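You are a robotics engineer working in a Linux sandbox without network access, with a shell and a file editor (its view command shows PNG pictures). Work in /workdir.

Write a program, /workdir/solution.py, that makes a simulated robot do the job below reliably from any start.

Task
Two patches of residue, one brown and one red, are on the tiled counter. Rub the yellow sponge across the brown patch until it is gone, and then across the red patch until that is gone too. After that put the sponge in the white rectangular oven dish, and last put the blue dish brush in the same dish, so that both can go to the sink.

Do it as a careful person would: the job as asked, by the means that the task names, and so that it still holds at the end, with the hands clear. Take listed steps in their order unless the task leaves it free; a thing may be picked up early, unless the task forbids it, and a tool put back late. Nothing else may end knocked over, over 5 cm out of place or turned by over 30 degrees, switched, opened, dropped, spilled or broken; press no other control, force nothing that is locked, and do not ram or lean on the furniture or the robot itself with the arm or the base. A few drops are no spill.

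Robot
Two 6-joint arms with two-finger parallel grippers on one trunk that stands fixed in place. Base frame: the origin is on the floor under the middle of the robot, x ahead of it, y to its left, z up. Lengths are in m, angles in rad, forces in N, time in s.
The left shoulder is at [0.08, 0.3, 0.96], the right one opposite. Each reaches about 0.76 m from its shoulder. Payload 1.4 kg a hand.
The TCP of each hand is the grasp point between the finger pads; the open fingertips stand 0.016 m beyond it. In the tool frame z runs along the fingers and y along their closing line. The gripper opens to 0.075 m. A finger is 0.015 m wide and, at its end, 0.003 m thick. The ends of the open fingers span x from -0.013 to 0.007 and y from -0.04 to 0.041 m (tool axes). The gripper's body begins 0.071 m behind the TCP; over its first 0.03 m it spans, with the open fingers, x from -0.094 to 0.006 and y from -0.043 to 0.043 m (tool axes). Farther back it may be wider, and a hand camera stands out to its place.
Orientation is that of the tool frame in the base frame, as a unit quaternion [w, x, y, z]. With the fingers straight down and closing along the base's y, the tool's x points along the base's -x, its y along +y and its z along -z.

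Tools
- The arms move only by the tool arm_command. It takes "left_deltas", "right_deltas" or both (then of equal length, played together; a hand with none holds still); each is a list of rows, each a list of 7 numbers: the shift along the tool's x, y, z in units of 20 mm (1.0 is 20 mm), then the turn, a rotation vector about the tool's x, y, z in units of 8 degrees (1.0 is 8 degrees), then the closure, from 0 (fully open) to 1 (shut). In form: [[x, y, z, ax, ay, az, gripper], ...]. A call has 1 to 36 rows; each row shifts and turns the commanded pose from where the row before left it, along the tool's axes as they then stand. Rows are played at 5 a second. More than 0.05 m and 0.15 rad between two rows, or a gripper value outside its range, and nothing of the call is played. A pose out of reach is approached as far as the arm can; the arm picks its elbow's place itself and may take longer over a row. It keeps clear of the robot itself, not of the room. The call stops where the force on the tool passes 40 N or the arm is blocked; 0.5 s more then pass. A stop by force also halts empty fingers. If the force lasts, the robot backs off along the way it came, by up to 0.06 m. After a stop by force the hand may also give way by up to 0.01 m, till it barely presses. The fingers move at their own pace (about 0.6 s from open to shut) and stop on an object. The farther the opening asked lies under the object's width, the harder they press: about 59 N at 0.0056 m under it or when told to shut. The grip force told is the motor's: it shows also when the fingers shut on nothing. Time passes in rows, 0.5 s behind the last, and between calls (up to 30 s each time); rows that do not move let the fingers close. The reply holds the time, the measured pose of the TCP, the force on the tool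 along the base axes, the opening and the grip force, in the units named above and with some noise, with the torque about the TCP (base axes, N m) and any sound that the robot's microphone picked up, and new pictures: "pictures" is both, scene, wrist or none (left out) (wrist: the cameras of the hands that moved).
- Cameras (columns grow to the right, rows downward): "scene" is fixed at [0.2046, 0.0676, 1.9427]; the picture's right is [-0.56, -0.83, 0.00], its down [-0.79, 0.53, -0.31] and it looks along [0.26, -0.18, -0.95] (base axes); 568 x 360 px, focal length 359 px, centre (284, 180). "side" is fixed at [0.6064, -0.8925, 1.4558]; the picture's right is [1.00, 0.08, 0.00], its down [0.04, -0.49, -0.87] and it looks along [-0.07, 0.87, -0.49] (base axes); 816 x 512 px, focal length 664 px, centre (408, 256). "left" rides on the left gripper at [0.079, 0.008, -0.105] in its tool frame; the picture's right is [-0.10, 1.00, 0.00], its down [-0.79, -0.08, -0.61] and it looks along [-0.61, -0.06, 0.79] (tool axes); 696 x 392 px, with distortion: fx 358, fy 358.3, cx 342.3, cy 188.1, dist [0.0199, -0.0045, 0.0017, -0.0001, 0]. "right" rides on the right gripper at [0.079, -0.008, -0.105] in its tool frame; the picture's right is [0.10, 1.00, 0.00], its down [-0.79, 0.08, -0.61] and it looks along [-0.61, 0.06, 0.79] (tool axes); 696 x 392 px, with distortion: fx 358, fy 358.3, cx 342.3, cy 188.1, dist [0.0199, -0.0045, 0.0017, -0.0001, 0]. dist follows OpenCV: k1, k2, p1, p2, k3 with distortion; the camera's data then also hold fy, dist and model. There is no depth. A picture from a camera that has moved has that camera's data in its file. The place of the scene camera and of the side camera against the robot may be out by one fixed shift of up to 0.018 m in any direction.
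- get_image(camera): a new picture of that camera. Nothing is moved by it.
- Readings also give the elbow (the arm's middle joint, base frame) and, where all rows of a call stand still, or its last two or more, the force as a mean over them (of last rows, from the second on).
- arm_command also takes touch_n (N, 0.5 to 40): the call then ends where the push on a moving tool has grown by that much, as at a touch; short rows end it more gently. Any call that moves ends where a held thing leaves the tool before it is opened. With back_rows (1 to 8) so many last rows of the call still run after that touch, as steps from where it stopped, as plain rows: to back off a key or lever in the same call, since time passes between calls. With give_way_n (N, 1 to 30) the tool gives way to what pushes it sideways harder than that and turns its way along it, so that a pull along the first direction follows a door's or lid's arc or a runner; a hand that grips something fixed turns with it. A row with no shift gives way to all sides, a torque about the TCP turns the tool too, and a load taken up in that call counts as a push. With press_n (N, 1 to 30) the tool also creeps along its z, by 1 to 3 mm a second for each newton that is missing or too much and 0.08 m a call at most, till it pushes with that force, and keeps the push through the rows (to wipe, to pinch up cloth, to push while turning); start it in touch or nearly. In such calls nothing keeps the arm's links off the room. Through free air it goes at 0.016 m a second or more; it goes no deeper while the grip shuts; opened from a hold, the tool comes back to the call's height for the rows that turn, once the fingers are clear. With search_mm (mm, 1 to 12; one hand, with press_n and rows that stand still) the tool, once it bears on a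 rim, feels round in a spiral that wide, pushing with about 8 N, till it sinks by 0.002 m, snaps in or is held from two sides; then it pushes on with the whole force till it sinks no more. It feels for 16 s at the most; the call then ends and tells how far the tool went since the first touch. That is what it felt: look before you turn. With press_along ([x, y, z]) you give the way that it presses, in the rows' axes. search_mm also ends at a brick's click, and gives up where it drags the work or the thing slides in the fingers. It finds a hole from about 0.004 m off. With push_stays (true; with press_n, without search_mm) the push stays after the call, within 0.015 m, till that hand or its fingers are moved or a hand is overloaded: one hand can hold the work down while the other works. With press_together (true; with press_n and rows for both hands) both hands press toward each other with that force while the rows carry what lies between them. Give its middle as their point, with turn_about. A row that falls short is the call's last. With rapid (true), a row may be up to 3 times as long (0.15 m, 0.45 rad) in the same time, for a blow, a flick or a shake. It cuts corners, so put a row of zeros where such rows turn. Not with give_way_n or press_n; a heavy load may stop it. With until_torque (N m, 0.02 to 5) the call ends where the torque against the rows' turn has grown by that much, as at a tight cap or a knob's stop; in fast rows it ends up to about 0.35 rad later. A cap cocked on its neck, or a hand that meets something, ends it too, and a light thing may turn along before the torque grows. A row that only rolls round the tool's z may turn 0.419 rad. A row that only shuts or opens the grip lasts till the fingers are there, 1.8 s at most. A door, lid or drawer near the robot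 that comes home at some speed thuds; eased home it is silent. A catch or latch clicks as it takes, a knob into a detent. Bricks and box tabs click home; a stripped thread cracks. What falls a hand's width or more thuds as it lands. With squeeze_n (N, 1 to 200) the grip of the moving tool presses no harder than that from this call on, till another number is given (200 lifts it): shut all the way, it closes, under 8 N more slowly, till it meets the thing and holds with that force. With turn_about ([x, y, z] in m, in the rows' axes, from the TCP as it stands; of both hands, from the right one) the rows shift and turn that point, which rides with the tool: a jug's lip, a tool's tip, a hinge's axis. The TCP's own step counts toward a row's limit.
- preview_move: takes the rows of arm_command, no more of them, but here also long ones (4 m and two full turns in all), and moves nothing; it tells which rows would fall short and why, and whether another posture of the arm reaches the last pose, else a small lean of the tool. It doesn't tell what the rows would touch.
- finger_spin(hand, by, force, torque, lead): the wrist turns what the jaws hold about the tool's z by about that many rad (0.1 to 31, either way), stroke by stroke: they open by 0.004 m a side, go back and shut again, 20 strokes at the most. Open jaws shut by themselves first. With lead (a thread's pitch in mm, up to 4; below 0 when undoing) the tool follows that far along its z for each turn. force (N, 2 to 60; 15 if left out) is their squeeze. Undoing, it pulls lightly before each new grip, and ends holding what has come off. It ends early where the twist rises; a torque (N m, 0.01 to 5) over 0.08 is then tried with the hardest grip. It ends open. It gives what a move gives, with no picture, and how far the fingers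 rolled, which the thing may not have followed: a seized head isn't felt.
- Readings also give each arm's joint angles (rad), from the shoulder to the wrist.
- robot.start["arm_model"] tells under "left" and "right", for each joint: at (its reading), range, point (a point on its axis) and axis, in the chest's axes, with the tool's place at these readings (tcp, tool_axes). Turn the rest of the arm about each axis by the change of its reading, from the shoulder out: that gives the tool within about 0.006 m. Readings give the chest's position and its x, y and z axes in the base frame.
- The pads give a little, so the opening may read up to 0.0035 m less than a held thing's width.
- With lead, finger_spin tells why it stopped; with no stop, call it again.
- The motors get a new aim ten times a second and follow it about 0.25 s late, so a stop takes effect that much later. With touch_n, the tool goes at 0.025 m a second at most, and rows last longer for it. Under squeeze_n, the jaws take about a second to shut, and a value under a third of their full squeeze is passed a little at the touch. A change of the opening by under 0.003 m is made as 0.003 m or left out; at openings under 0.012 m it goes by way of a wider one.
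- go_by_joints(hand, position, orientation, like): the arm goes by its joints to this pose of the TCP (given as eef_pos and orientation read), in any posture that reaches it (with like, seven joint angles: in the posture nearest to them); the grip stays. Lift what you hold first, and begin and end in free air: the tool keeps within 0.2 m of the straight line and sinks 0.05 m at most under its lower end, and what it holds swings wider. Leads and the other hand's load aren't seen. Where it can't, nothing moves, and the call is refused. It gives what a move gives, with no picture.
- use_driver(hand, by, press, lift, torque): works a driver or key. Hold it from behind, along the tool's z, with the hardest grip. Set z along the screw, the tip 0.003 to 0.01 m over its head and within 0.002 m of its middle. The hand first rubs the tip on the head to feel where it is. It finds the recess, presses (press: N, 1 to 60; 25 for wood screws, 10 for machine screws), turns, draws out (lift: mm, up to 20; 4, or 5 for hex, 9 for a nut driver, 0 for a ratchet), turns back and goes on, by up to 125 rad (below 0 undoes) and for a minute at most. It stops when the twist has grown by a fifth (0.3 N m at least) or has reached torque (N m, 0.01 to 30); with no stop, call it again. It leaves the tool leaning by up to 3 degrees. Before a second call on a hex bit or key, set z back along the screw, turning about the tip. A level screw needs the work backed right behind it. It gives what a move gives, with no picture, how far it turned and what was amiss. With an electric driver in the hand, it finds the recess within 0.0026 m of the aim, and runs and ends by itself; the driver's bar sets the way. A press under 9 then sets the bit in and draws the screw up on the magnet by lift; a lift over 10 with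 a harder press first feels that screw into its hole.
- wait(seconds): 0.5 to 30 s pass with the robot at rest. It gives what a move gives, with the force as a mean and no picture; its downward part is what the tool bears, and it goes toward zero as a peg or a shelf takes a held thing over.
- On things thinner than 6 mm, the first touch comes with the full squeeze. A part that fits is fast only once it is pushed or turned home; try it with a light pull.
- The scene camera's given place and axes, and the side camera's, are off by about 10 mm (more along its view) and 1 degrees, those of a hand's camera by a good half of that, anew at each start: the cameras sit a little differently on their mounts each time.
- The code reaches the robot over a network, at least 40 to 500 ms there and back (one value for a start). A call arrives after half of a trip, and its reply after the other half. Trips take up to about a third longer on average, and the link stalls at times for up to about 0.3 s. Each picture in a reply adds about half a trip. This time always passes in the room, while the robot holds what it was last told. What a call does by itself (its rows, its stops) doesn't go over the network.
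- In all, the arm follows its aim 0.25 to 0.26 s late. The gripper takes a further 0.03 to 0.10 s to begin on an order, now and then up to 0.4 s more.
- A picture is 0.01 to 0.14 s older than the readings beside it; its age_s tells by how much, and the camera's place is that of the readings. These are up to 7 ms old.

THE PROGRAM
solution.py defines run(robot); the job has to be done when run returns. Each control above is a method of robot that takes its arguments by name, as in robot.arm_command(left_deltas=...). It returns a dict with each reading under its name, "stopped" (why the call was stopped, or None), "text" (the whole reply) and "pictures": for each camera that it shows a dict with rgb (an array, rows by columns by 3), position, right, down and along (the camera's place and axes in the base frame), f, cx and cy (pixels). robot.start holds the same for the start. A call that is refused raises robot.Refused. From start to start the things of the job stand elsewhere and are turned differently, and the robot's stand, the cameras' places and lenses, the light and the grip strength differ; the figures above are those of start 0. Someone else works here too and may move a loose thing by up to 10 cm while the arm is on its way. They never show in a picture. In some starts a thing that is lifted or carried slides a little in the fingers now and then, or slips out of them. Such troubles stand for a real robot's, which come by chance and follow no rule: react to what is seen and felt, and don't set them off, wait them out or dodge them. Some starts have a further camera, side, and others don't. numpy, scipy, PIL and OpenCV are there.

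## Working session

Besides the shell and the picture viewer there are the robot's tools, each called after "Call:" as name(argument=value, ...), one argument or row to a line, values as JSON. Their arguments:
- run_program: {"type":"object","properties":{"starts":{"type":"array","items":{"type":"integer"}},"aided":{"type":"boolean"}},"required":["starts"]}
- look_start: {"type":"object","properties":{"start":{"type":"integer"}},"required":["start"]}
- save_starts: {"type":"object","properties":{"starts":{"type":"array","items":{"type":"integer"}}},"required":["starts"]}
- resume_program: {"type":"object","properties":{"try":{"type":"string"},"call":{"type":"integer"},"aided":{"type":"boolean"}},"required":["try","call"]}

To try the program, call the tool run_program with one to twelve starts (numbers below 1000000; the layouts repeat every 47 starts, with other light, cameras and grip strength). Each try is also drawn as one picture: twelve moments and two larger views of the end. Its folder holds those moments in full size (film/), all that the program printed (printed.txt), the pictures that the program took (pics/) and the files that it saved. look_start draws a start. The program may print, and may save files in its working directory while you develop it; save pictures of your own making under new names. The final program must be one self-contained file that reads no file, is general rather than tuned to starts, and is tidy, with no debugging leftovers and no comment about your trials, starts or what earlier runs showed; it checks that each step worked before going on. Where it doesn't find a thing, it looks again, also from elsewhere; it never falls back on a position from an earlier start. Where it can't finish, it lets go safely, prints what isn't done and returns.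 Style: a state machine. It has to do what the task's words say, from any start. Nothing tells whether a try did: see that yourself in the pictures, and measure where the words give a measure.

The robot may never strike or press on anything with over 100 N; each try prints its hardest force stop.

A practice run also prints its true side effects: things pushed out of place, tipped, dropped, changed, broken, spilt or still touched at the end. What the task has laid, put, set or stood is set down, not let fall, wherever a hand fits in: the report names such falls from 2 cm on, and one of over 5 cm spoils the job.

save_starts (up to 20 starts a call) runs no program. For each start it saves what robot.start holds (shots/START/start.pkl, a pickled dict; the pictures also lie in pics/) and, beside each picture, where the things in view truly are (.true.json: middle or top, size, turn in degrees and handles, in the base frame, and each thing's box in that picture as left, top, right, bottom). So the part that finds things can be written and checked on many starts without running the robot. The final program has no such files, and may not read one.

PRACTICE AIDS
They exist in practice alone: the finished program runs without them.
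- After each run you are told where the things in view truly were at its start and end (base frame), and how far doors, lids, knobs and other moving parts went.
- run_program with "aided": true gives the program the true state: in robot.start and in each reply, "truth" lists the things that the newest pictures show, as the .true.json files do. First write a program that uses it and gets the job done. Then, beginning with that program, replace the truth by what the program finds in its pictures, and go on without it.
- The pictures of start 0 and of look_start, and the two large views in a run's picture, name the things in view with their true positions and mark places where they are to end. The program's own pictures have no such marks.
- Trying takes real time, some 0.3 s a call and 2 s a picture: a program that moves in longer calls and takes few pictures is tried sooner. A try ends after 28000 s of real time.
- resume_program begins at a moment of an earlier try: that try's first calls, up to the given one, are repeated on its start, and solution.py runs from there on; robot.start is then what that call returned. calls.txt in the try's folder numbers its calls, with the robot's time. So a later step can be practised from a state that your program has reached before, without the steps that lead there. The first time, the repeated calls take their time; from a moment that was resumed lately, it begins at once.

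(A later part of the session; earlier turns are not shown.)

```bash
cd /workdir && cat src/d_plan.py
```

```text
# --------------------------------------------------------------------------
# Planning
#
# A hold is the hand's pose in the frame of the thing that it grips. Each plan is
# the cheapest of many candidates; a cost of 1 is a noticeable inconvenience.
# --------------------------------------------------------------------------

Plan = namedtuple("Plan", "cost arm angles hold thing opening", defaults=(None,) * 5)
NO_PLAN = Plan(np.inf)
REGRASP_COST = 3.0


def cheapest(plans):
    return min(plans, key=lambda plan: plan.cost, default=NO_PLAN)


def short_of(value, wanted, least):
    """0 from the wanted value up, 1 at the least bearable one."""
    return (np.maximum(wanted - value, 0) / (wanted - least)) ** 2


def joint_gap(level, upright):
    """Distance from a solid, given the distances from its sides and from its top."""
    return np.hypot(np.maximum(level, 0), np.maximum(upright, 0)) + np.minimum(np.maximum(level, upright), 0)


class Ground:
    """The counter and what is on it, as far as it is known."""

    def __init__(self):
        self.dish, self.things, self.patches = None, {}, {}
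        self.grid = level_grid([0.25, 0.0], 0.9, 0.005, 0.03)
        self.clutter = np.ones(self.grid.shape[:2], np.float32)

    def hulls(self):
        hulls = [thing.hull for thing in self.things.values()]
        if self.dish is not None:
            hulls.append(self.dish.apply(block(np.append(2 * DISH_HALF + [0.03, 0], DISH_HEIGHT))))
        return hulls

    def map_clutter(self, view):
        """Note how far each place is from the dark things that are no part of the job."""
        dark = tidy(colours(view)[2] < -0.7, 5) & view.usable
        for points in self.hulls() + list(self.patches.values()):
            dark &= ~view.outline(points, 5)
        taken = (view.sample(dark.astype(np.float32), self.grid) > 0.5) & (self.grid[..., 0] > 0.02)
        self.clutter = 0.005 * cv2.distanceTransform((~taken).astype(np.uint8), cv2.DIST_L2, 3).clip(0, 200)

    def rim_gap(self, points):
        """Level distance from the dish's outline; below 0 is over the dish."""
        if self.dish is None:
            return np.ones(points.shape[:-1])
        return rectangle_gap(self.dish.local(points), DISH_HALF, DISH_CORNER)

    def floor(self, points):
        return np.where(self.rim_gap(points) < 0, DISH_FLOOR, 0.0)

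    def under(self, flat):
        return flat.shifted(self.floor(flat.p) * UP)

    def walls_before(self, view, place):
        """The pixels in which a wall of the dish may hide a thing that lies at a place."""
        at_rim, at_floor = (self.rim_gap(view.on_level(view.pixels, level)) for level in (DISH_HEIGHT, 0.0))
        return (at_rim > -0.008) & (at_floor < 0) if self.rim_gap(place) < 0 else (at_rim < 0.004) & (at_floor > 0)

    def gap(self, points, without=None):
        """Distance of points from everything but the counter and one of the things."""
        z = points[..., 2]
        cell = np.clip(((points - self.grid[0, 0])[..., :2] / 0.005).round().astype(int), 0, len(self.grid) - 1)
        gap = joint_gap(self.clutter[cell[..., 0], cell[..., 1]], z - 0.06) + 0.002
        if self.dish is not None:
            out = self.rim_gap(points)
            wall = np.maximum(np.interp(z, DISH_WALL[1], DISH_WALL[0]) - out, out)
            handles = np.maximum(rectangle_gap(self.dish.local(points), DISH_HANDLES_HALF, 0.015), -out)
            gap = np.minimum(gap, joint_gap(np.minimum(wall, handles), z - DISH_HEIGHT))
        for name, thing in self.things.items():
            if name != without:
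                gap = np.minimum(gap, self.thing_gap(thing, points))
        return gap

    @staticmethod
    def thing_gap(thing, points):
        local = thing.pose.local(points)
        if thing.size is not None:
            return joint_gap(rectangle_gap(local, thing.size[:2] / 2, 0.005), local[..., 2] - thing.size[2])
        along = np.clip(local[..., 0], BRUSH_SPINE[0, 0], BRUSH_SPINE[0, -1])
        height, radius = (np.interp(along, BRUSH_SPINE[0], row) for row in BRUSH_SPINE[1:])
        level = np.hypot(local[..., 0] - along, local[..., 1]) - np.where(along > 0.075, 0.025, radius)
        return joint_gap(level, local[..., 2] - height - radius)

    def clearance(self, poses, beads, without=None):
        """For each pose, how near some balls come to the things around and to the floor."""
        points = poses.apply(beads[:, :3])
        return ((self.gap(points, without) - beads[:, 3]).min(-1),
                (points[..., 2] - self.floor(points) - beads[:, 3]).min(-1))

    def rest(self, flat, beads):
        """How a long thing comes to rest at some level poses, on the counter, the dish or the sponge."""
        points, radius = flat.apply(beads[:, :3]), beads[:, 3]
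        out = self.rim_gap(points)
        top = np.where(out < radius / 2, np.interp(out + radius / 2, *DISH_WALL), 0.0)
        if "sponge" in self.things:
            sponge = self.things["sponge"]
            on_sponge = rectangle_gap(sponge.pose.local(points), sponge.size[:2] / 2, 0.005) < radius / 2
            top = np.maximum(top, on_sponge * (sponge.pose.p[2] + sponge.size[2]))
        pitches = np.linspace(-0.4, 0.4, 41)
        needed = (top + radius - beads[:, 2])[:, None] + pitches[:, None] * beads[:, 0]
        best = needed.max(-1).argmin(1)
        return flat @ Pose(needed.max(-1).min(1)[:, None] * UP, turn(pitches[best, None] * [0, 1, 0]))

    def spares_red(self, poses, sponge):
        """For each pose, whether the sponge keeps off the red patch while the brown one is still there."""
        if "brown" not in self.patches:
            return np.ones(len(poses.p), bool)
        return rectangle_gap(poses.inverse().apply(self.patches["red"][::5]), sponge.size[:2] / 2, 0.005).min(1) > 0.025

    def holds(self, thing):
        """True if a thing lies down inside the dish."""
        beads = thing.beads
        points = thing.pose.apply(beads[:, :3])
        return bool((self.rim_gap(points) + beads[:, 3] < -0.005).all() and points[:, 2].mean() < DISH_HEIGHT)


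def strain(arm, hands, opening, ground, without):
    """The cost of some hand poses by reach and clearance, and their postures."""
    angles = arm.joints(hands)
    room = arm.room(angles)
    able = room > 0.03
    cost = np.full(len(room), np.inf)
    if able.any():
        finger_gap, _ = ground.clearance(hands[able], finger_beads(opening), without)
        body_gap = np.minimum(*ground.clearance(hands[able], BODY_BEADS))
        tight = short_of(finger_gap, 0.012, 0.004) + short_of(body_gap, 0.02, 0.008)
        cost[able] = np.where((finger_gap > -0.003) & (body_gap > 0.002), tight, np.inf)
    return cost + short_of(room, 0.3, 0.08), angles


def tip_offsets(R, opening):
    """Where the fingertips' corners lie from the TCP, for some tool axes."""
    return finger_points(opening)[:, :4].reshape(-1, 3) @ np.swapaxes(R, -1, -2)


def grasps(arm, thing, ground, holds, awkward, facing, opening):
    """Plans for those of some holds that the arm can take, cheapest first."""
    cost, angles = strain(arm, thing.pose @ holds, opening, ground, thing.name)
    cost, holds, poses = cost + awkward, facing.inverse() @ holds, thing.pose @ facing
    return [Plan(cost[i], arm, angles[i], holds[i], Thing(poses[i], thing.size), opening)
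            for i in np.argsort(cost) if np.isfinite(cost[i])]


def wide_open(sponge):
    """An opening in which the sponge doesn't jam, even if it tilts."""
    return min(FULL_OPENING, sponge.size[1] + 0.04)


def sponge_grasps(arm, sponge, ground):
    """Ways to grip the sponge by its long sides. Their sponge faces the hand's way."""
    back, lean, offset, roll = combinations([0, np.pi], np.radians(np.arange(0, 50, 3)), [0, -0.01], [-0.07, 0, 0.07])
    R = hand_axes(back, lean, roll)
    tips = tip_offsets(R, wide_open(sponge))
    place = (offset[:, None] * heading(back) - 0.6 * tips.mean(1)) * [1, 1, 0]
    place[:, 2] = 0.005 - tips[..., 2].min(1)
    awkward = (offset / 0.015) ** 2 + (roll / 0.1) ** 2 + 0.5 * (lean / 0.7) ** 2
    return grasps(arm, sponge, ground, Pose(place, R), awkward, lying(0, 0, back), wide_open(sponge))


def brush_grasps(arm, brush, ground, by_head, skew):
    """Ways to grip the brush by its handle or its round head, with the fingertips well under that.

    A round part springs out of a shallow pinch. Jaws that shut askew on the handle turn it square to them.
    """
    offsets = [BRUSH_HEAD] if by_head else np.arange(-0.085, 0.07, 0.015)
    back, lean, offset, roll = combinations([0, np.pi], np.radians(np.arange(0, 52, 3)), offsets,
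                                            np.radians(np.arange(-16, 17, 8)))
    R, opening = hand_axes(back + skew, lean, roll), min(FULL_OPENING, 0.048 + 0.06 * abs(skew) + by_head)
    spine = np.column_stack([offset, 0 * offset, np.interp(offset, *BRUSH_SPINE[:2])])
    tips = brush.pose.apply(spine[:, None] + tip_offsets(R, 0.04 if by_head else 0.018))
    depth = np.minimum((tips[..., 2] - ground.floor(tips)).min(1) / -R[:, 2, 2] - 0.001, 0.0 if by_head else 0.016)
    holds, fingers = Pose(spine + depth[:, None] * R[..., 2], R), finger_beads(opening)
    play = (ground.thing_gap(brush, (brush.pose @ holds).apply(fingers[:, :3])) - fingers[:, 3]).min(1)
    awkward = (((offset - 0.005) / 0.06) ** 2 + (roll / 0.18) ** 2 + 0.5 * (lean / 0.7) ** 2
               + short_of(depth, 0.004, -0.004) + np.where(play > 0.002, short_of(play, 0.01, 0.006), np.inf))
    if skew and not by_head:
        swung = brush.pose @ lying(offset, 0, skew) @ lying(-offset, 0, 0)
        gap = np.minimum(ground.clearance(swung, brush.beads, "brush")[0],
                         ground.clearance(brush.pose @ squared(holds), BODY_BEADS)[0])
        awkward = awkward + 0.7 + (skew / 0.35) ** 2 + short_of(gap, 0.012, 0.007)
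    return grasps(arm, brush, ground, holds, awkward, lying(0, 0, 0 * back), opening)


def squared(hold):
    """A hold on the brush, once jaws that shut on its handle have turned that square to them."""
    above = hold.p[..., 2] - np.interp(hold.p[..., 0], *BRUSH_SPINE[:2])
    along = hold.p[..., 0] - above * hold.R[..., 0, 2] / hold.R[..., 2, 2]
    skew = np.arctan(-hold.R[..., 0, 1] / hold.R[..., 1, 1]) * (along < BRUSH_HEAD - 0.018)
    return lying(along, 0, -skew) @ lying(-along, 0, 0) @ hold


def plan_strokes(arm, hold, sponge, stain, ground):
    """Lanes that rub all of a stain with a margin, beginning farthest from the counter's edge.

    The plan's thing holds the sponge's poses in turn.
    """
    middle, plans = (stain.min(0) + stain.max(0)) / 2, []
    for yaw in np.radians(np.arange(0, 360, 10)):
        frame = lying(middle[0], middle[1], yaw)
        along, across = abs(frame.local(stain)).max(0)[:2]
        along, across = max(0.025, along + 0.002), max(0.008, across + 0.02 - 0.4 * sponge.size[1])
        lanes = np.linspace(-across, across, int(np.ceil(2 * across / (0.4 * sponge.size[1]))) + 1)
        turns = [[(-1) ** index * end, -lane, 0] for index, lane in enumerate(lanes) for end in (along, -along)]
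        places = frame.shifted(frame.apply(turns * np.copysign(1, frame.R[0])) - frame.p)
        cost, angles = strain(arm, places @ hold, 0.75 * sponge.size[1], ground, "sponge")
        if np.isfinite(cost.max()):
            gap = ground.clearance(places, sponge.beads, "sponge")[0].min()
            depth = np.ptp(places.apply(block(sponge.size))[..., 0])
            cost = cost.max() + min(3, short_of(gap, 0.01, -0.005)) + 0.2 * angles[0, 5] ** 2 + (depth / 0.25) ** 4
            plans.append(Plan(cost, arm, angles[0], hold, Thing(places, sponge.size)))
    return cheapest(plans)


def plan_laying(arm, hold, thing, places, cost, opening, ground, tips):
    """Lay a held thing at the best of some places, tipped along its length if that helps."""
    index, tip = combinations(np.arange(len(cost)), np.radians(tips))
    beads = thing.beads
    tipped = Pose(np.zeros((len(tip), 3)), turn(tip[:, None] * [0, 1, 0]))
    lift = (beads[:, 3] - tipped.apply(beads[:, :3])[..., 2]).max(1)
    places = places[index] @ tipped.shifted(lift[:, None] * UP)
    effort, angles = strain(arm, places @ hold, opening, ground, thing.name)
    cost = cost[index] + effort + (lift / 0.009) ** 2
    best = cost.argmin()
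    return Plan(cost[best], arm, angles[best], hold, Thing(places[best], thing.size), opening)


def plan_sponge_in_dish(arm, hold, sponge, ground):
    """Against a long side of the dish, best the one away from the brush, so that room is left for that."""
    brush_side = np.sign(ground.dish.local(ground.things["brush"].pose.p)[1])
    yaw, along, side, gap = combinations(np.radians(np.arange(0, 360, 10)), np.linspace(-1, 1, 9), [-1, 1],
                                         [0.002, 0.012, 0.025, 0.045])
    cover = (abs(heading(yaw)[:, :2]) * sponge.size[0] + abs(heading(yaw)[:, 1::-1]) * sponge.size[1]) / 2
    free = DISH_FLOOR_HALF - cover
    places = ground.dish @ lying(along * (free[:, 0] - 0.004), side * (free[:, 1] - gap), yaw, DISH_FLOOR)
    cost = short_of(2 * free[:, 1] - gap, 0.1, 0.05) + 0.3 * (1 - abs(along)) + 1.0 * (side == brush_side)
    near = arm.room(arm.joints(places @ hold @ Pose([0, 0, -0.06], np.eye(3)))) > -0.3
    if not near.any():
        return NO_PLAN
    return plan_laying(arm, hold, sponge, places[near], cost[near], wide_open(sponge), ground, [-24, -16, -8, 0, 10])


def brush_places(ground):
    """Where the brush can lie in the dish, and the cost of each place."""
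    x, y, yaw, back = combinations(np.linspace(-0.02, 0.02, 5), np.linspace(-0.06, 0.06, 13),
                                   np.radians(np.arange(-40, 41, 5)), [0, np.pi])
    flat, beads = ground.dish @ lying(x, y, yaw + back), Thing(None, None).beads
    points = flat.apply(beads[:, :3])
    margin = -(ground.rim_gap(points) + beads[:, 3]).max(1)
    places = ground.rest(flat, beads)
    cost = short_of(margin, 0.034, 0.018) + ((places.p[:, 2] - DISH_FLOOR) / 0.012) ** 2
    if "sponge" in ground.things:
        gap = (ground.thing_gap(ground.things["sponge"], points) - beads[:, 3]).min(1)
        cost = cost + np.minimum(short_of(gap, 0.012, 0.0), 2)
    keep = np.flatnonzero(margin > 0.016)
    keep = keep[np.argsort(cost[keep])[:300]]
    return places[keep], cost[keep]


def plan_brush_in_dish(arm, hold, brush, ground, places):
    opening = 0.04 if hold.p[0] < BRUSH_HEAD - 0.015 else 0.065
    return plan_laying(arm, hold, brush, *places, opening, ground, [-12, -6, 0, 6, 12])


def plan_draw(arm, sponge, goal, ground):
    """Press the fingertips on the sponge and draw it to a goal. The plan's thing holds its poses in turn."""
    path = chain(sponge.pose, line(sponge.pose, goal, 0.012))
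    gaps = ground.clearance(path, sponge.beads, "sponge")[0]
    if gaps.min() < min(gaps[0], 0.005) - 0.004 or not ground.spares_red(path, sponge).all():
        return NO_PLAN
    yaw, lean = combinations(np.radians(np.arange(0, 360, 15)), np.radians(np.arange(10, 54, 4)))
    R, opening = hand_axes(yaw, lean), sponge.size[1] - 0.025
    holds = Pose((sponge.size[2] - 0.005) * UP - R @ [0.004, 0, 0.016], R)
    samples = np.linspace(0, len(path.p) - 1, 4).astype(int)
    strains = [strain(arm, path[i] @ holds, opening, ground, "sponge") for i in samples]
    cost = np.max([cost for cost, _ in strains], 0) + 0.3 * (lean / 0.7) ** 2
    best = cost.argmin()
    return Plan(cost[best], arm, strains[0][1][best], holds[best], Thing(path, sponge.size), opening)


def plan_next(arm, hold, sponge, task, ground):
    """A plan for one task of the held sponge: a patch's colour, or "sponge" to put it in the dish."""
    if task == "sponge":
        return plan_sponge_in_dish(arm, hold, sponge, ground)
    return plan_strokes(arm, hold, sponge, ground.patches[task], ground)


def outlook(arm, hold, sponge, tasks, ground):
    """What the sponge's tasks will cost with a hold; those that it can't do need a new grasp."""
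    costs = [plan_next(arm, hold, sponge, task, ground).cost for task in tasks if task != "brush"]
    return min(costs[0], 3 * REGRASP_COST) + sum(min(cost, REGRASP_COST) for cost in costs[1:])


def choose_sponge_grasp(arms, sponge, tasks, ground):
    best, outlooks = NO_PLAN, {}
    for arm in arms:
        for plan in sponge_grasps(arm, sponge, ground):
            if plan.cost < best.cost:
                kind = (arm.side, round(plan.hold.R[0, 2], 3), round(plan.hold.p[0], 2))
                if kind not in outlooks:
                    outlooks[kind] = outlook(arm, plan.hold, plan.thing, tasks, ground)
                best = cheapest([best, plan._replace(cost=plan.cost + outlooks[kind])])
    return best


def choose_brush_grasp(arms, brush, ground):
    """Square across the handle if that is good enough, else also askew or by the head."""
    best, places = NO_PLAN, brush_places(ground)
    by_handle = [(False, skew) for skew in (0, -0.23, 0.23, -0.45, 0.45)]
    for kind in by_handle + [(True, skew) for skew in np.arange(-3, 4) * 0.3]:
        for arm in arms:
            for plan in brush_grasps(arm, brush, ground, *kind)[:120]:
                if plan.cost < best.cost:
                    laying = plan_brush_in_dish(arm, squared(plan.hold), brush, ground, places)
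                    best = cheapest([best, plan._replace(cost=plan.cost + laying.cost)])
        if best.cost < 2:
            break
    return best


def sponge_spots(arms, sponge, tasks, ground):
    """Free places on the front row of tiles, and what the sponge's tasks will cost from each."""
    x, y, yaw = combinations(np.arange(0.05, 0.15, 0.03), sponge.pose.p[1] + np.arange(-0.24, 0.25, 0.03),
                             np.radians(np.arange(0, 180, 12)))
    spots = lying(x, y, yaw)
    spots = spots[(ground.clearance(spots, sponge.beads, "sponge")[0] > 0.02) & (ground.rim_gap(spots.p) > 0)
                  & ground.spares_red(spots, sponge)]
    both_ways, cost = chain(spots, spots @ lying(0, 0, np.pi)), np.full(len(spots.p), np.inf)
    for arm in arms:
        for lean in np.radians(np.arange(12, 49, 6)):
            R = hand_axes(0.0, lean)
            hold = Pose((0.005 - (R @ FINGER[0])[2]) * UP, R)
            effort = strain(arm, both_ways @ hold, FULL_OPENING, ground, "sponge")[0].reshape(2, -1).min(0)
            if np.isfinite(effort).any():
                cost = np.minimum(cost, effort + 0.5 * (lean / 0.7) ** 2 + outlook(arm, hold, sponge, tasks, ground))
    return both_ways, np.tile(cost, 2)


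def choose_draw(arms, sponge, tasks, ground):
    spots, cost = sponge_spots(arms, sponge, tasks, ground)
    way = np.linalg.norm(spots.p - sponge.pose.p, axis=1) / 0.1 + 0.4 * abs(wrap(yaw_of(spots) - yaw_of(sponge.pose)))
    plans = [(plan_draw(arm, sponge, spots[i], ground), cost[i] + way[i])
             for i in np.argsort(cost + way)[:40] if np.isfinite(cost[i]) for arm in arms]
    return cheapest(plan._replace(cost=plan.cost + after) for plan, after in plans)
```

```bash
cd /workdir && cat src/0_head.py; cat harness.py; ls runs/028_start276 runs/029_start276; cat runs/028_start276/calls.txt | sed -n 15,45p
```

```text
"""Wipe two patches off a tiled counter with the sponge, then put sponge and brush in the oven dish.

The tiling is the ruler: every camera is placed by the grout lines that it sees, which also
shows how far each arm's readings are off. Grasps, strokes and places in the dish are chosen
from many candidates by reach and clearance. The state machine at the end does the steps in
their order and checks each of them. Lengths are in metres and angles in radians.
"""

from collections import Counter, namedtuple
from enum import Enum, auto

import cv2
import numpy as np
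from scipy.optimize import least_squares
from scipy.spatial.transform import Rotation

# The counter: its height, the tiles' pitch and the depth of the first row of tiles.
COUNTER_HEIGHT = 0.912
TILE = 0.1524
FRONT_ROW = 0.175

# The things. Each has its own frame, with x along it and the origin under its middle.
SPONGE = np.array([0.09, 0.06, 0.032])
DISH_HALF, DISH_CORNER, DISH_HEIGHT = np.array([0.15, 0.11]), 0.03, 0.06
DISH_HANDLES_HALF = np.array([0.175, 0.06])
DISH_FLOOR_HALF, DISH_FLOOR = np.array([0.122, 0.082]), 0.006
DISH_WALL = np.array([[-0.028, -0.018, -0.004], [DISH_FLOOR, 0.018, DISH_HEIGHT]])  # way out from the rim, height
BRUSH_SPINE = np.array([[-0.118, -0.07, 0.0, 0.04, 0.075, 0.1],  # way along it
                        [0.007, 0.012, 0.023, 0.029, 0.03, 0.027],  # height
                        [0.007, 0.0105, 0.008, 0.006, 0.007, 0.018]])  # radius
BRUSH_HEAD = BRUSH_SPINE[0, -1]
BRISTLES = np.array([[BRUSH_HEAD + x, y, 0.012, 0.012] for x, y in ((0.013, 0), (-0.013, 0), (0, 0.013), (0, -0.013))])

# The arms. Joints: swing, shoulder, elbow, wrist pitch, wrist side, wrist roll.
FULL_OPENING = 0.075
SHOULDER_OFFSET, UPPER_ARM, FOREARM, WRIST_LINK = 0.02, 0.264, 0.2522, 0.074
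WRIST_TO_TCP = np.array([0.044, 0.0, 0.1663])
JOINT_LOW = np.array([-2.5, -1.5, 0.29, 1.39, -1.5, -2.05])
JOINT_HIGH = np.array([2.5, 2.0, 2.8, 4.4, 1.5, 2.05])
JOINT_LAG = np.array([0.004, 0.009, 0.009, 0.006, 0.008, 0.005])
ERROR_SPREAD = np.array([0.014, 0.014, 0.017] + [0.012, 0.012, 0.018, 0.04, 0.04, 0.04] + [0.0012] * 3 + [0.008] * 3)
POSE_PLAY = np.array([0.001] * 3 + [0.004] * 3)
FINGERTIP = np.array([0.006, 0.0017, 0.014])
FINGER = np.array([[0.007, 0, 0.016], [0.007, 0.003, 0.016], [-0.008, 0, 0.016], [-0.008, 0.003, 0.016],
                   [0.013, 0, -0.06], [0.013, 0.025, -0.06], [-0.05, 0, -0.035], [-0.05, 0.012, -0.06]])


import sys,time,pickle,traceback
import main as M
from main import *
np.set_printoptions(precision=1,suppress=True,linewidth=220)
class Logged:
    def __init__(s,robot):
        s.r=robot;s.start=robot.start;s.Refused=robot.Refused;s.log=[('start',{},robot.start)];s.t=0;s.notes=[]
    def __getattr__(s,n):
        f=getattr(s.r,n)
        def g(**k):
            r=f(**k);s.log.append((n,k,r));s.t=r.get('time_s',s.t)
            if r.get('stopped') and not('left the tool' in r['stopped']): say(s,'  [call %d stopped: %s]'%(len(s.log)-1,r['stopped'][:90]))
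            elif r.get('stopped'): note(s,'  [call %d left-tool]'%(len(s.log)-1))
            for l in r['text'].split('\n'):
                if 'out of reach' in l or 'sound' in l or 'heard' in l: say(s,'  [call %d: %s]'%(len(s.log)-1,l[:150]))
            return r
        return g
    def truth(s,name):
        for n,k,r in reversed(s.log):
            for t in r.get('truth',[]):
                if t['name']==name: return t
def note(r,*a): r.notes.append('%3d %5.1f '%(len(r.log)-1,r.t)+' '.join(str(x) for x in a))
def say(r,*a): note(r,*a);r.brief.append(' '.join(str(x) for x in a)) if 'brief' in r.__dict__ else 0
def desc(p):
    if p is None or p.arm is None: return 'NONE'
    return '%s %.1f l%.0f r%.0f o%.0f'%(p.arm.side[0],p.cost,np.degrees(np.arctan2(abs(p.hold.R[2,0]),-p.hold.R[2,2])),np.degrees(np.arcsin(p.hold.R[2,1])),p.hold.p[0]*1000)+(' s%.0f'%np.degrees(np.arctan(-p.hold.R[0,1]/p.hold.R[1,1])) if p.thing.size is None else '')
def tdesc(t): return 'None' if t is None else '%s %.0f'%((t.pose.p*1000).round(),np.degrees(yaw_of(t.pose)))
DROP=[]
def wrapjob(robot):
    J=M.Job
    class D(J):
        def look_closely(s,arm,thing):
            r=J.look_closely(s,arm,thing);note(robot,' close',tdesc(thing),'->',tdesc(r));robot.brief.append('dS' if r is thing else 'd%s'%(r and round(r.distance(thing)*1000)));return r
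        def seek_drops(s,m,rad):
            n=len(robot.log);st,sh=J.seek_drops(s,m,rad);k=sum(l[0]=='get_image' for l in robot.log[n:])-1
            say(robot,'drops %d/%.2f/r%.0f/k%d'%(len(st),sh,rad*1000,k));note(robot,' at',np.unique(((st-m)[:,:2]*200).round()*5,axis=0).tolist());return st,sh
        def seek_smears(s,m,rad):
            st,sh=J.seek_smears(s,m,rad);say(robot,'smear %d/%.2f'%(len(st),sh));return st,sh
        def look_past_load(s,arm):
            v=J.look_past_load(s,arm);im=v.rgb[...,::-1].copy();im[~v.usable]//=2
            for q in v.project(find_drops(v)): cv2.circle(im,tuple(int(a) for a in q),9,(255,255,0),1)
            cv2.imwrite('look%03d.png'%len(robot.log),im);return v
        def settle(s,arm,angles,tol):
            J.settle(s,arm,angles,tol);note(robot,' settle',(arm.pose.p-arm.poses(angles).p)*1000)
        def learn_errors(s,arm):
            r=J.learn_errors(s,arm);r or say(robot,'CALFAIL');note(robot,' cal',arm.side,r,(arm.mount.p-arm.stated_mount.p)*1000,arm.errors[:2]*1000,np.degrees(arm.errors[2:9]));return r
        def go(s,arm,path):
            d=DROP[0] if DROP else None
            if d and s.held and len(path)>8 and sys._getframe(1).f_code.co_name=='travel' and s.tasks[0]==d[0]:
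                DROP.pop(0);k=int(len(path)*d[1]);J.go(s,arm,path[:k]);c=arm.closure;o=arm.opening
                arm.grip(min(.075,o+.03));robot.wait(seconds=.5);arm.grip((1-c)*.075);say(robot,'<drop %s %.2f z%.0f>'%(d[0],d[1],arm.pose.p[2]*1000));path=path[k:]
            J.go(s,arm,path)
    for st in State:
        n=st.name.lower()
        if hasattr(J,n):
            def mk(n):
                def f(s):
                    t0=time.time();note(robot,n.upper())
                    if n not in('choose','survey','calibrate','inspect','lift'): robot.brief.append(n[:4].upper())
                    r=getattr(J,n)(s)
                    if n=='choose': say(robot,'['+desc(s.plan)+']')
                    if n=='review': note(robot,' dish',s.ground.dish.p*1000,round(np.degrees(yaw_of(s.ground.dish))),{k:tdesc(t) for k,t in s.ground.things.items()},s.tasks)
                    if n in('take','wipe') and s.held: note(robot,' grip',s.held.arm.opening,s.held.arm.grip_force);robot.brief.append('g%.0f'%s.held.arm.grip_force)
                    note(robot,' real %.0fs'%(time.time()-t0))
                    return r
                return f
            setattr(D,n,mk(n))
    return D
def pop_mode():
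    import fcntl,os
    with open('/workdir/modes.txt','a+') as f:
        fcntl.flock(f,fcntl.LOCK_EX);f.seek(0);ls=f.read().split('\n');m=ls.pop(0) if ls else ''
        f.seek(0);f.truncate();f.write('\n'.join(ls))
    return m
def apply_mode(mode):
    for w in mode.split():
        if w=='brushonly': M.TASKS={'brush':M.TASKS['brush']}
        elif w=='nowipe': M.TASKS={k:M.TASKS[k] for k in('sponge','brush')}
        elif w=='head' or w.startswith('skew'):
            def f(arm,brush,ground,by_head,skew,g=M.brush_grasps,w=w):
                ok=by_head if w=='head' else (not by_head and abs(abs(skew)-float(w[4:]))<.01)
                return g(arm,brush,ground,by_head,skew) if ok else []
            M.brush_grasps=f
        elif w.startswith('drop'): _,t,x=w.split(':');DROP.append((t,float(x)))
def run(robot,save=True):
    robot=Logged(robot);mode=pop_mode();robot.brief=['<%s>'%mode] if mode else [];apply_mode(mode)
    J=M.Job;M.Job=wrapjob(robot);M.print=lambda *a:say(robot,*[str(x)[:5] if str(x).startswith('Done') else x for x in a])
    try: M.run(robot)
    except Exception: print(traceback.format_exc()[-900:])
    finally:
        M.Job=J
        print(' '.join(robot.brief),'t=%.0f'%robot.t)
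        if save: open('notes.txt','w').write('\n'.join(robot.notes)+'\n');pickle.dump(robot.log,open('log.pkl','wb'))
    return robot
runs/028_start276:
calls.txt
film
film.png
pics
printed.txt
solution.py

runs/029_start276:
calls.txt
film
film.png
peek.png
pics
printed.txt
solution.py
15 28.5 s arm_command
16 28.6 s get_image
17 33.7 s arm_command
18 33.8 s get_image
19 37.5 s arm_command
20 37.5 s get_image
21 42.1 s arm_command
22 42.2 s get_image
23 48.7 s arm_command
24 53.1 s arm_command
25 53.2 s get_image
26 54.8 s arm_command
27 54.9 s get_image
28 56.7 s arm_command
29 57.7 s arm_command
30 58.5 s arm_command
31 59.9 s arm_command
32 61.1 s wait
33 62.5 s arm_command
34 64.2 s arm_command
35 68.8 s arm_command
36 68.9 s get_image
37 74.0 s arm_command
38 78.5 s arm_command
39 78.5 s get_image
40 80.2 s arm_command
41 80.3 s get_image
42 82.1 s arm_command
43 83.9 s arm_command
44 85.1 s arm_command
45 87.2 s arm_command
```

```bash
cd /workdir && cat runs/020_start135/solution.py; cat modes.txt; cat runs/028_start276/printed.txt | head -30; ls runs/028_start276/pics | head -60; cat runs/028_start275/printed.txt | head; cp runs/020_start135/solution.py solution.py
```

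```text
import sys; sys.path.insert(0,'/workdir')
from harness import run
TAKE: the sponge isn't in the hand
Done: both patches are gone, and the sponge and the brush are in the dish.
000_left.json
000_left.png
000_right.json
000_right.png
000_scene.json
000_scene.png
000_side.json
000_side.png
001_scene.json
001_scene.png
004_left.json
004_left.png
007_left.json
007_left.png
010_left.json
010_left.png
012_left.json
012_left.png
017_right.json
017_right.png
020_right.json
020_right.png
023_right.json
023_right.png
025_right.json
025_right.png
028_scene.json
028_scene.png
032_left.json
032_left.png
035_left.json
035_left.png
046_scene.json
046_scene.png
050_left.json
050_left.png
053_left.json
053_left.png
066_scene.json
066_scene.png
068_scene.json
068_scene.png
076_left.json
076_left.png
078_left.json
078_left.png
080_left.json
080_left.png
091_left.json
091_left.png
093_left.json
093_left.png
096_left.json
096_left.png
098_scene.json
098_scene.png
105_scene.json
105_scene.png
108_right.json
108_right.png
TAKE: the sponge isn't in the hand
TAKE: the brush doesn't show where it lay
Done: both patches are gone, and the sponge and the brush are in the dish.
```

Call:
run_program(
  starts=[275,276],
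  aided=true,
)

```text
start 275: the program ran to its end; ended at 246 s after 129 calls; force stops 0; side effects: none; picture: runs/031_start275/film.png
truly, at the start (base frame, m): sponge middle [0.59, 0.08, 0.928]; oven dish middle [0.642, -0.126, 0.942], turned 3.0 degrees; dish brush middle [0.576, -0.302, 0.932], turned -179.0 degrees; top drawer middle [0.628, -0.335, 0.78], slid to 0.0 (shut 0.0, open 0.475); left front burner knob middle [0.414, -0.645, 0.832], turned to 128.0 degrees (shut 0.0, open 170.0); second drawer middle [0.628, -0.335, 0.636], slid to 0.0 (shut 0.0, open 0.475); glass pot lid middle [0.53, 0.65, 0.949], turned -90.0 degrees; right pan cupboard door middle [0.429, 0.135, 0.51], turned to 0.0 degrees (shut 0.0, open 108.0)
truly, at the end (base frame, m): sponge middle [0.566, -0.091, 0.934]; oven dish middle [0.642, -0.126, 0.942], turned 3.0 degrees; dish brush middle [0.631, -0.16, 0.938], turned -158.0 degrees; left front burner knob middle [0.414, -0.645, 0.832], turned to 128.0 degrees (shut 0.0, open 170.0); glass pot lid middle [0.53, 0.65, 0.949], turned -90.0 degrees; top drawer middle [0.628, -0.335, 0.78], slid to 0.0 (shut 0.0, open 0.475); left rear burner knob middle [0.414, -0.755, 0.832], turned to 128.0 degrees (shut 0.0, open 170.0)
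truly, parts that move: top drawer slides from 0 (shut) to 475 (open) mm: 0 at the start, 0 to 0 on the way, 0 at the end; left front burner knob turns from 0 (shut) to 170 (open) degrees: 128 at the start, 128 to 128 on the way, 128 at the end; second drawer slides from 0 (shut) to 475 (open) mm: 0 at the start, 0 to 0 on the way, 0 at the end; right pan cupboard door turns from 0 (shut) to 108 (open) degrees: 0 at the start, 0 to 0 on the way, 0 at the end; left rear burner knob turns from 0 (shut) to 170 (open) degrees: 128 at the start, 128 to 128 on the way, 128 at the end; kitchen scale tare button slides from 0 (shut) to 2 (open) mm: -0 at the start, -0 to -0 on the way, -0 at the end; dial turns from 0 (shut) to 355 (open) degrees: 0 at the start, 0 to 0 on the way, 0 at the end
REVI [l 4.6 l38 r0 o7] DRAW d3 REVI [l 4.4 l34 r0 o6] DRAW d3 REVI [l 7.6 l33 r4 o-5] TAKE d3 d3 g5 WIPE g5 smear 0/1.00 WIPE g6 drops 162/1.00/r82/k4 WIPE g7 drops 0/1.00/r88/k4 STOW SET_ REVI [r 0.6 l33 r0 o-5] TAKE d3 d4 g6 STOW REVI [r 1.6 l33 r0 o43 s-0] TAKE d2 d1 g56 STOW REVI Done: t=245

start 276: the program ran to its end; ended at 196 s after 99 calls; force stops 0; side effects: none; picture: runs/031_start276/film.png
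truly, at the start (base frame, m): sponge middle [0.545, 0.143, 0.928]; oven dish middle [0.545, -0.14, 0.942], turned -4.0 degrees; dish brush middle [0.572, -0.346, 0.932], turned 18.0 degrees; left front burner knob middle [0.364, -0.645, 0.832], turned to 128.0 degrees (shut 0.0, open 170.0); left rear burner knob middle [0.364, -0.755, 0.832], turned to 128.0 degrees (shut 0.0, open 170.0); glass pot lid middle [0.48, 0.65, 0.949], turned -90.0 degrees; top drawer middle [0.578, -0.335, 0.78], slid to 0.0 (shut 0.0, open 0.475)
truly, at the end (base frame, m): sponge middle [0.476, -0.106, 0.934]; oven dish middle [0.545, -0.14, 0.942], turned -4.0 degrees; dish brush middle [0.542, -0.171, 0.938], turned 18.0 degrees; left front burner knob middle [0.364, -0.645, 0.832], turned to 128.0 degrees (shut 0.0, open 170.0); glass pot lid middle [0.48, 0.65, 0.949], turned -90.0 degrees; left rear burner knob middle [0.364, -0.755, 0.832], turned to 128.0 degrees (shut 0.0, open 170.0); top drawer middle [0.578, -0.335, 0.78], slid to 0.0 (shut 0.0, open 0.475)
truly, parts that move: left front burner knob turns from 0 (shut) to 170 (open) degrees: 128 at the start, 128 to 128 on the way, 128 at the end; left rear burner knob turns from 0 (shut) to 170 (open) degrees: 128 at the start, 128 to 128 on the way, 128 at the end; top drawer slides from 0 (shut) to 475 (open) mm: 0 at the start, 0 to 0 on the way, 0 at the end; second drawer slides from 0 (shut) to 475 (open) mm: 0 at the start, 0 to 0 on the way, 0 at the end; kitchen scale tare button slides from 0 (shut) to 2 (open) mm: -0 at the start, -0 to -0 on the way, -0 at the end; right pan cupboard door turns from 0 (shut) to 108 (open) degrees: 0 at the start, 0 to 0 on the way, 0 at the end; dial turns from 0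 (shut) to 355 (open) degrees: 0 at the start, 0 to 0 on the way, 0 at the end; third drawer slides from 0 (shut) to 475 (open) mm: 0 at the start, 0 to 0 on the way, 0 at the end
REVI [l 1.2 l33 r0 o-5] TAKE d4 d1 g7 WIPE g6 smear 0/1.00 WIPE g7 drops 257/1.00/r82/k3 WIPE g6 drops 0/0.99/r91/k3 STOW REVI [r 0.2 l24 r0 o7 s-0] TAKE dNone TAKE: the brush doesn't show where it lay RECO REVI [r 0.2 l21 r0 o7 s-0] TAKE d1 d0 g42 STOW REVI Done: t=196
```

```bash
cd /workdir && cp main.py solution.py; ls -d runs/031*; for d in runs/031*; do sed -n 1,40p $d/notes.txt | cut -c1-220; done
```

```text
runs/031_start275
runs/031_start276
  0   0.0 SURVEY
  1   0.0  real 1s
  1   0.0 CALIBRATE
 11  17.8  cal left True [-0.2  2.4 -1.8] [7.8 9. ] [-0.3 -0.1 -0.1 -0.2  1.4 -0.3  1.3]
 22  39.6  cal right True [-3.1 -5.  -4.2] [ 0.5 10.1] [-0.3 -0.2 -0.1 -0.1  2.3 -0.8  0.4]
 23  44.1  real 54s
 23  44.1 REVIEW
 24  44.1  dish [208.  -68.3   0. ] 3 {'sponge': '[159. 141.   0.] 180', 'brush': '[ 146. -241.    0.] -178'} ['brown', 'red', 'sponge', 'brush']
 24  44.1  real 3s
 24  44.1 CHOOSE
 24  44.1 [l 4.6 l38 r0 o7]
 24  44.1  real 2s
 24  44.1 DRAW
 27  54.1  close [159. 141.   0.] 180 -> [159. 140.   0.] -178
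 28  55.8  settle [-1.9  0.1  0.7]
 31  61.1  real 24s
 31  61.1 REVIEW
 33  65.4  dish [208.  -68.3   0. ] 3 {'sponge': '[131. 142.   0.] 168', 'brush': '[ 146. -241.    0.] -178'} ['brown', 'red', 'sponge', 'brush']
 33  65.4  real 8s
 33  65.4 CHOOSE
 33  65.4 [l 4.4 l34 r0 o6]
 33  65.4  real 2s
 33  65.4 DRAW
 36  74.2  close [131. 142.   0.] 168 -> [130. 140.   0.] 169
 37  75.8  settle [-1.6 -1.   0.4]
 40  81.0  real 28s
 40  81.0 REVIEW
 42  85.4  dish [208.  -68.3   0. ] 3 {'sponge': '[128. 132.   0.] 172', 'brush': '[ 146. -241.    0.] -178'} ['brown', 'red', 'sponge', 'brush']
 42  85.4  real 8s
 42  85.4 CHOOSE
 42  85.4 [l 7.6 l33 r4 o-5]
 42  85.4  real 1s
 42  85.4 TAKE
 45  93.4  close [128. 132.   0.] -8 -> [128. 130.   0.] -8
 46  95.0  settle [ 0.  -1.3  2.1]
 47  95.0  close [128. 130.   0.] -8 -> [128. 132.   0.] -6
 48  96.8  settle [-0.2 -1.5  1.4]
 49  98.4  grip 0.0461 5.4
 49  98.4  real 22s
 49  98.4 LIFT
  0   0.0 SURVEY
  1   0.0  real 1s
  1   0.0 CALIBRATE
 10  16.0  cal left True [4.  2.1 4.9] [-18.7 -13.2] [-0.1 -0.2 -0.2 -0.2  3.   0.1 -2.3]
 20  37.4  cal right True [-8.5 -0.9  5.5] [ -6.2 -12.6] [-0.7 -0.3  0.   0.1 -0.4  1.1 -1.6]
 21  42.2  real 52s
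 21  42.2 REVIEW
 22  42.2  dish [160.4 -82.9   0. ] -4 {'sponge': '[164. 205.   0.] 178', 'brush': '[ 190. -288.    0.] 17'} ['brown', 'red', 'sponge', 'brush']
 22  42.2  real 5s
 22  42.2 CHOOSE
 22  42.2 [l 1.2 l33 r0 o-5]
 22  42.2  real 2s
 22  42.2 TAKE
 25  52.9  close [164. 205.   0.] -2 -> [164. 202.   0.] -1
 26  54.6  settle [-1.1 -1.8  2.1]
 27  54.6  close [164. 202.   0.] -1 -> [164. 202.   0.] -2
 28  56.7  settle [-1.6 -1.3  0.1]
 29  58.2  grip 0.0463 6.9
 29  58.2  real 21s
 29  58.2 LIFT
 30  59.4  real 3s
 30  59.4 WIPE
 34  76.4  grip 0.0463 6.5
 34  76.4  real 53s
 34  76.4 INSPECT
 37  79.9 smear 0/1.00
 37  79.9  real 13s
 37  79.9 WIPE
 41  92.0  grip 0.0463 7.1
 41  92.0  real 44s
 41  92.0 INSPECT
 49 103.3 drops 257/1.00/r82/k3
 49 103.3  at [[-0.0, 15.0], [5.0, -40.0], [5.0, -35.0], [5.0, 15.0], [10.0, -40.0], [10.0, -35.0], [15.0, -35.0], [15.0, -30.0], [20.0, -30.0], [20.0, -25.0], [25.0, -35.0], [25.0, -30.0]]
 49 103.3  real 39s
 49 103.3 WIPE
 53 118.6  grip 0.0463 6.1
 53 118.6  real 44s
 53 118.6 INSPECT
 61 128.4 drops 0/0.99/r91/k3
 61 128.4  at []
```

```bash
cd /workdir && ls runs/031_start276/pics | head -40 | tr '\n' ' '; ls runs/028_start275/pics | grep png | tr '\n' ' '; cat runs/028_start275/calls.txt | sed -n 22,48p | tr '\n' ';'; python3 -c "
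import cv2,numpy as np
a=[cv2.imread('runs/028_start276/pics/%s_left.png'%n) for n in('032','035')]
import glob
fs=sorted(glob.glob('runs/031_start276/pics/*_left.png'));print(fs[:9])
b=[cv2.imread(f) for f in fs[5:7]]
cv2.imwrite('v/a.png',np.vstack([np.hstack(a),np.hstack(b)]))
"
```

```text
000_left.json 000_left.png 000_right.json 000_right.png 000_scene.json 000_scene.png 000_side.json 000_side.png 001_scene.json 001_scene.png 004_left.json 004_left.png 007_left.json 007_left.png 010_left.json 010_left.png 012_left.json 012_left.png 017_right.json 017_right.png 020_right.json 020_right.png 023_right.json 023_right.png 025_right.json 025_right.png 028_scene.json 028_scene.png 032_left.json 032_left.png 035_left.json 035_left.png 046_scene.json 046_scene.png 048_scene.json 048_scene.png 056_left.json 056_left.png 058_left.json 058_left.png 000_left.png 000_right.png 000_scene.png 000_side.png 001_scene.png 006_left.png 008_left.png 011_left.png 013_left.png 020_right.png 022_right.png 025_right.png 027_right.png 030_scene.png 034_left.png 045_scene.png 049_left.png 051_left.png 062_scene.png 066_left.png 076_scene.png 080_left.png 082_left.png 092_scene.png 094_scene.png 101_left.png 103_left.png 105_left.png 108_left.png 115_left.png 117_left.png 119_left.png 121_left.png 129_scene.png 132_right.png 136_right.png 141_scene.png 147_scene.png 150_right.png 151_scene.png 154_scene.png 157_right.png 159_right.png 166_right.png 168_right.png 170_scene.png 177_scene.png 22 39.6 s get_image;23 44.1 s arm_command;24 44.2 s get_image;25 49.8 s arm_command;26 54.2 s arm_command;27 54.2 s get_image;28 55.8 s arm_command;29 56.5 s arm_command;30 57.3 s arm_command;31 59.5 s arm_command;32 61.2 s arm_command;33 62.6 s arm_command;34 67.0 s arm_command;35 67.0 s get_image;36 70.7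 s arm_command;37 75.0 s arm_command;38 75.1 s get_image;39 76.6 s arm_command;40 76.7 s get_image;41 78.5 s arm_command;42 79.4 s arm_command;43 80.6 s arm_command;44 82.0 s arm_command;45 83.2 s wait;46 84.5 s arm_command;47 86.1 s arm_command;48 90.7 s arm_command;['runs/031_start276/pics/000_left.png', 'runs/031_start276/pics/004_left.png', 'runs/031_start276/pics/007_left.png', 'runs/031_start276/pics/010_left.png', 'runs/031_start276/pics/012_left.png', 'runs/031_start276/pics/032_left.png', 'runs/031_start276/pics/035_left.png', 'runs/031_start276/pics/056_left.png', 'runs/031_start276/pics/058_left.png']
```

View /workdir/v/a.png

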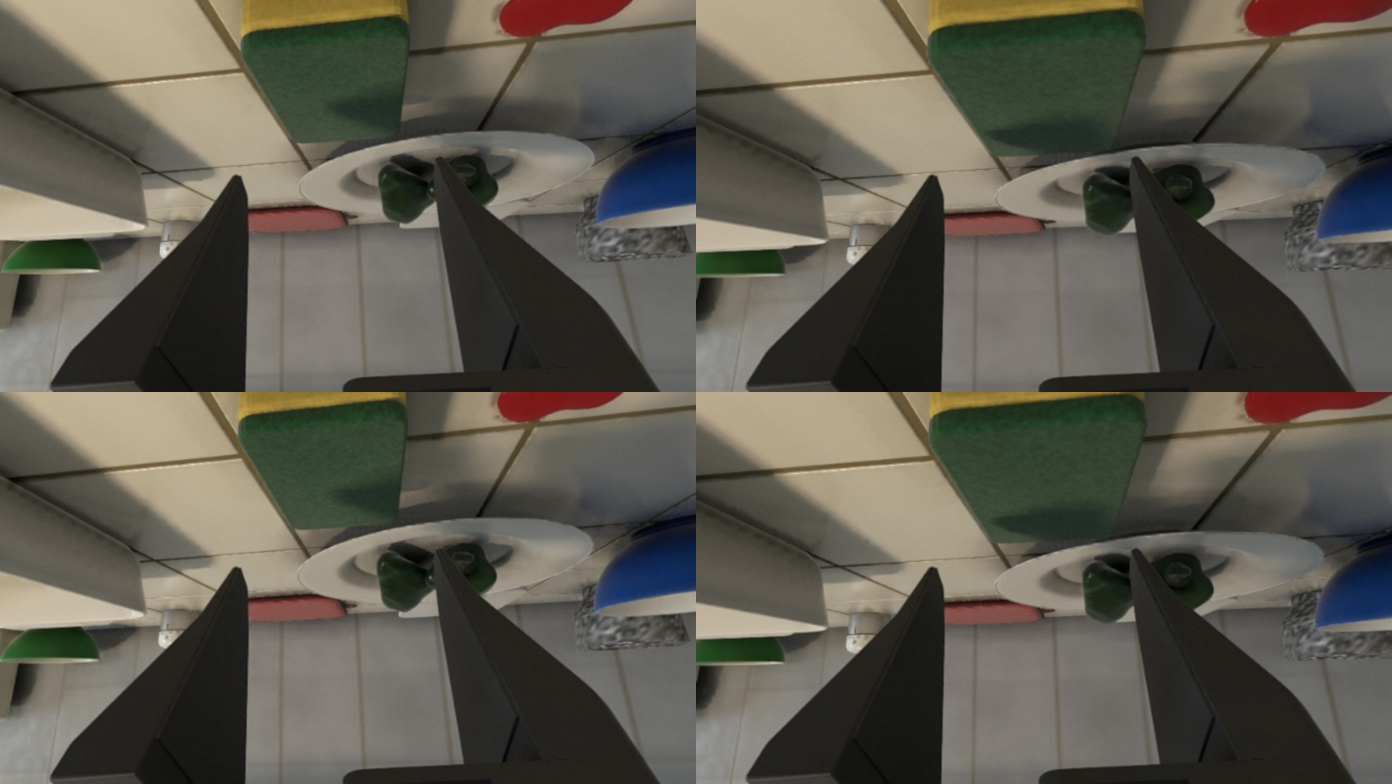

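```bash
cd /workdir && cat > stub1.py <<'E'
import numpy as np,cv2
def run(robot):
    s=robot.start
    print({k:s[k] for k in s if k.startswith('left_') and k!='left_elbow'})
    r=robot.get_image(camera='left')
    cv2.imwrite('peek.png',r['pictures']['left']['rgb'][...,::-1])
    for t in r.get('truth',[]):
        if t['name']=='sponge': print(t)
E
cp stub1.py solution.py
```

```text
(no output)
```

Call:
resume_program(
  try="028_start276",
  call=28,
  aided=true,
)

```text
start 276: the program ran to its end; ended at 57 s after 1 calls; force stops 0; side effects: none; picture: runs/032_start276/film.png
truly, at the start (base frame, m): sponge middle [0.545, 0.143, 0.928]; oven dish middle [0.545, -0.14, 0.942], turned -4.0 degrees; dish brush middle [0.572, -0.346, 0.932], turned 18.0 degrees; left front burner knob middle [0.364, -0.645, 0.832], turned to 128.0 degrees (shut 0.0, open 170.0); left rear burner knob middle [0.364, -0.755, 0.832], turned to 128.0 degrees (shut 0.0, open 170.0); glass pot lid middle [0.48, 0.65, 0.949], turned -90.0 degrees; top drawer middle [0.578, -0.335, 0.78], slid to 0.0 (shut 0.0, open 0.475)
truly, at the end (base frame, m): sponge middle [0.54, 0.15, 0.946]; oven dish middle [0.545, -0.14, 0.942], turned -4.0 degrees; dish brush middle [0.572, -0.346, 0.932], turned 18.0 degrees; dinner plate middle [0.745, 0.215, 0.924], turned -90.0 degrees; raw poblano pepper middle [0.755, 0.189, 0.942], turned -170.0 degrees; raw poblano pepper middle [0.739, 0.242, 0.941], turned 11.0 degrees; left front burner knob middle [0.364, -0.645, 0.832], turned to 128.0 degrees (shut 0.0, open 170.0); cereal bowl middle [0.73, 0.435, 0.946], turned -90.0 degrees; kitchen scale tare button middle [0.904, 0.225, 0.931], slid to -0.0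 (shut 0.0, open 0.002); left rear burner knob middle [0.364, -0.755, 0.832], turned to 128.0 degrees (shut 0.0, open 170.0); top drawer middle [0.578, -0.335, 0.78], slid to 0.0 (shut 0.0, open 0.475)
truly, parts that move: left front burner knob turns from 0 (shut) to 170 (open) degrees: 128 at the start, 128 to 128 on the way, 128 at the end; left rear burner knob turns from 0 (shut) to 170 (open) degrees: 128 at the start, 128 to 128 on the way, 128 at the end; top drawer slides from 0 (shut) to 475 (open) mm: 0 at the start, 0 to 0 on the way, 0 at the end; second drawer slides from 0 (shut) to 475 (open) mm: 0 at the start, 0 to 0 on the way, 0 at the end; kitchen scale tare button slides from 0 (shut) to 2 (open) mm: -0 at the start, -0 to -0 on the way, -0 at the end
{'left_eef_pos': [0.5444, 0.1471, 0.9341], 'left_orientation': [0.269, 0.031, 0.962, 0.014], 'left_contact_force': [-6.3, 2.0, 0.2], 'left_torque': [-0.04, 0.02, -0.02], 'left_opening': 0.0749, 'left_finger_force': 0.0, 'left_joint angles': [0.347, 0.625, 0.0, 1.229, 0.771, 1.758, 0.232]}
{'name': 'sponge', 'centre': [0.541, 0.155, 0.945], 'corners': [[0.588, 0.168, 0.926], [0.495, 0.172, 0.925], [0.493, 0.142, 0.964], [0.586, 0.138, 0.963]], 'top_z': 0.977}
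```

Call:
resume_program(
  try="028_start276",
  call=26,
  aided=true,
)

```text
start 276: the program ran to its end; ended at 55 s after 1 calls; force stops 0; side effects: none; picture: runs/033_start276/film.png
truly, at the start (base frame, m): sponge middle [0.545, 0.143, 0.928]; oven dish middle [0.545, -0.14, 0.942], turned -4.0 degrees; dish brush middle [0.572, -0.346, 0.932], turned 18.0 degrees; left front burner knob middle [0.364, -0.645, 0.832], turned to 128.0 degrees (shut 0.0, open 170.0); left rear burner knob middle [0.364, -0.755, 0.832], turned to 128.0 degrees (shut 0.0, open 170.0); glass pot lid middle [0.48, 0.65, 0.949], turned -90.0 degrees; top drawer middle [0.578, -0.335, 0.78], slid to 0.0 (shut 0.0, open 0.475)
truly, at the end (base frame, m): sponge middle [0.545, 0.143, 0.928]; oven dish middle [0.545, -0.14, 0.942], turned -4.0 degrees; dish brush middle [0.572, -0.346, 0.932], turned 18.0 degrees; raw poblano pepper middle [0.755, 0.189, 0.942], turned -170.0 degrees; dinner plate middle [0.745, 0.215, 0.924], turned -90.0 degrees; raw poblano pepper middle [0.739, 0.242, 0.941], turned 11.0 degrees; left front burner knob middle [0.364, -0.645, 0.832], turned to 128.0 degrees (shut 0.0, open 170.0); cereal bowl middle [0.73, 0.435, 0.946], turned -90.0 degrees; kitchen scale tare button middle [0.904, 0.225, 0.931], slid to -0.0 (shut 0.0, open 0.002); left rear burner knob middle [0.364, -0.755, 0.832], turned to 128.0 degrees (shut 0.0, open 170.0); top drawer middle [0.578, -0.335, 0.78], slid to 0.0 (shut 0.0, open 0.475)
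truly, parts that move: left front burner knob turns from 0 (shut) to 170 (open) degrees: 128 at the start, 128 to 128 on the way, 128 at the end; left rear burner knob turns from 0 (shut) to 170 (open) degrees: 128 at the start, 128 to 128 on the way, 128 at the end; top drawer slides from 0 (shut) to 475 (open) mm: 0 at the start, 0 to 0 on the way, 0 at the end; second drawer slides from 0 (shut) to 475 (open) mm: 0 at the start, 0 to 0 on the way, 0 at the end; kitchen scale tare button slides from 0 (shut) to 2 (open) mm: -0 at the start, -0 to -0 on the way, -0 at the end
{'left_eef_pos': [0.5412, 0.143, 0.974], 'left_orientation': [0.301, 0.032, 0.953, -0.008], 'left_contact_force': [-5.5, 1.2, -2.0], 'left_torque': [0.06, 0.05, -0.03], 'left_opening': 0.0749, 'left_finger_force': 0.0, 'left_joint angles': [0.349, 0.539, 0.0, 1.232, 0.778, 1.737, 0.234]}
{'name': 'sponge', 'centre': [0.545, 0.143, 0.928], 'corners': [[0.59, 0.113, 0.915], [0.59, 0.173, 0.929], [0.5, 0.173, 0.941], [0.5, 0.114, 0.915]], 'top_z': 0.944}
```

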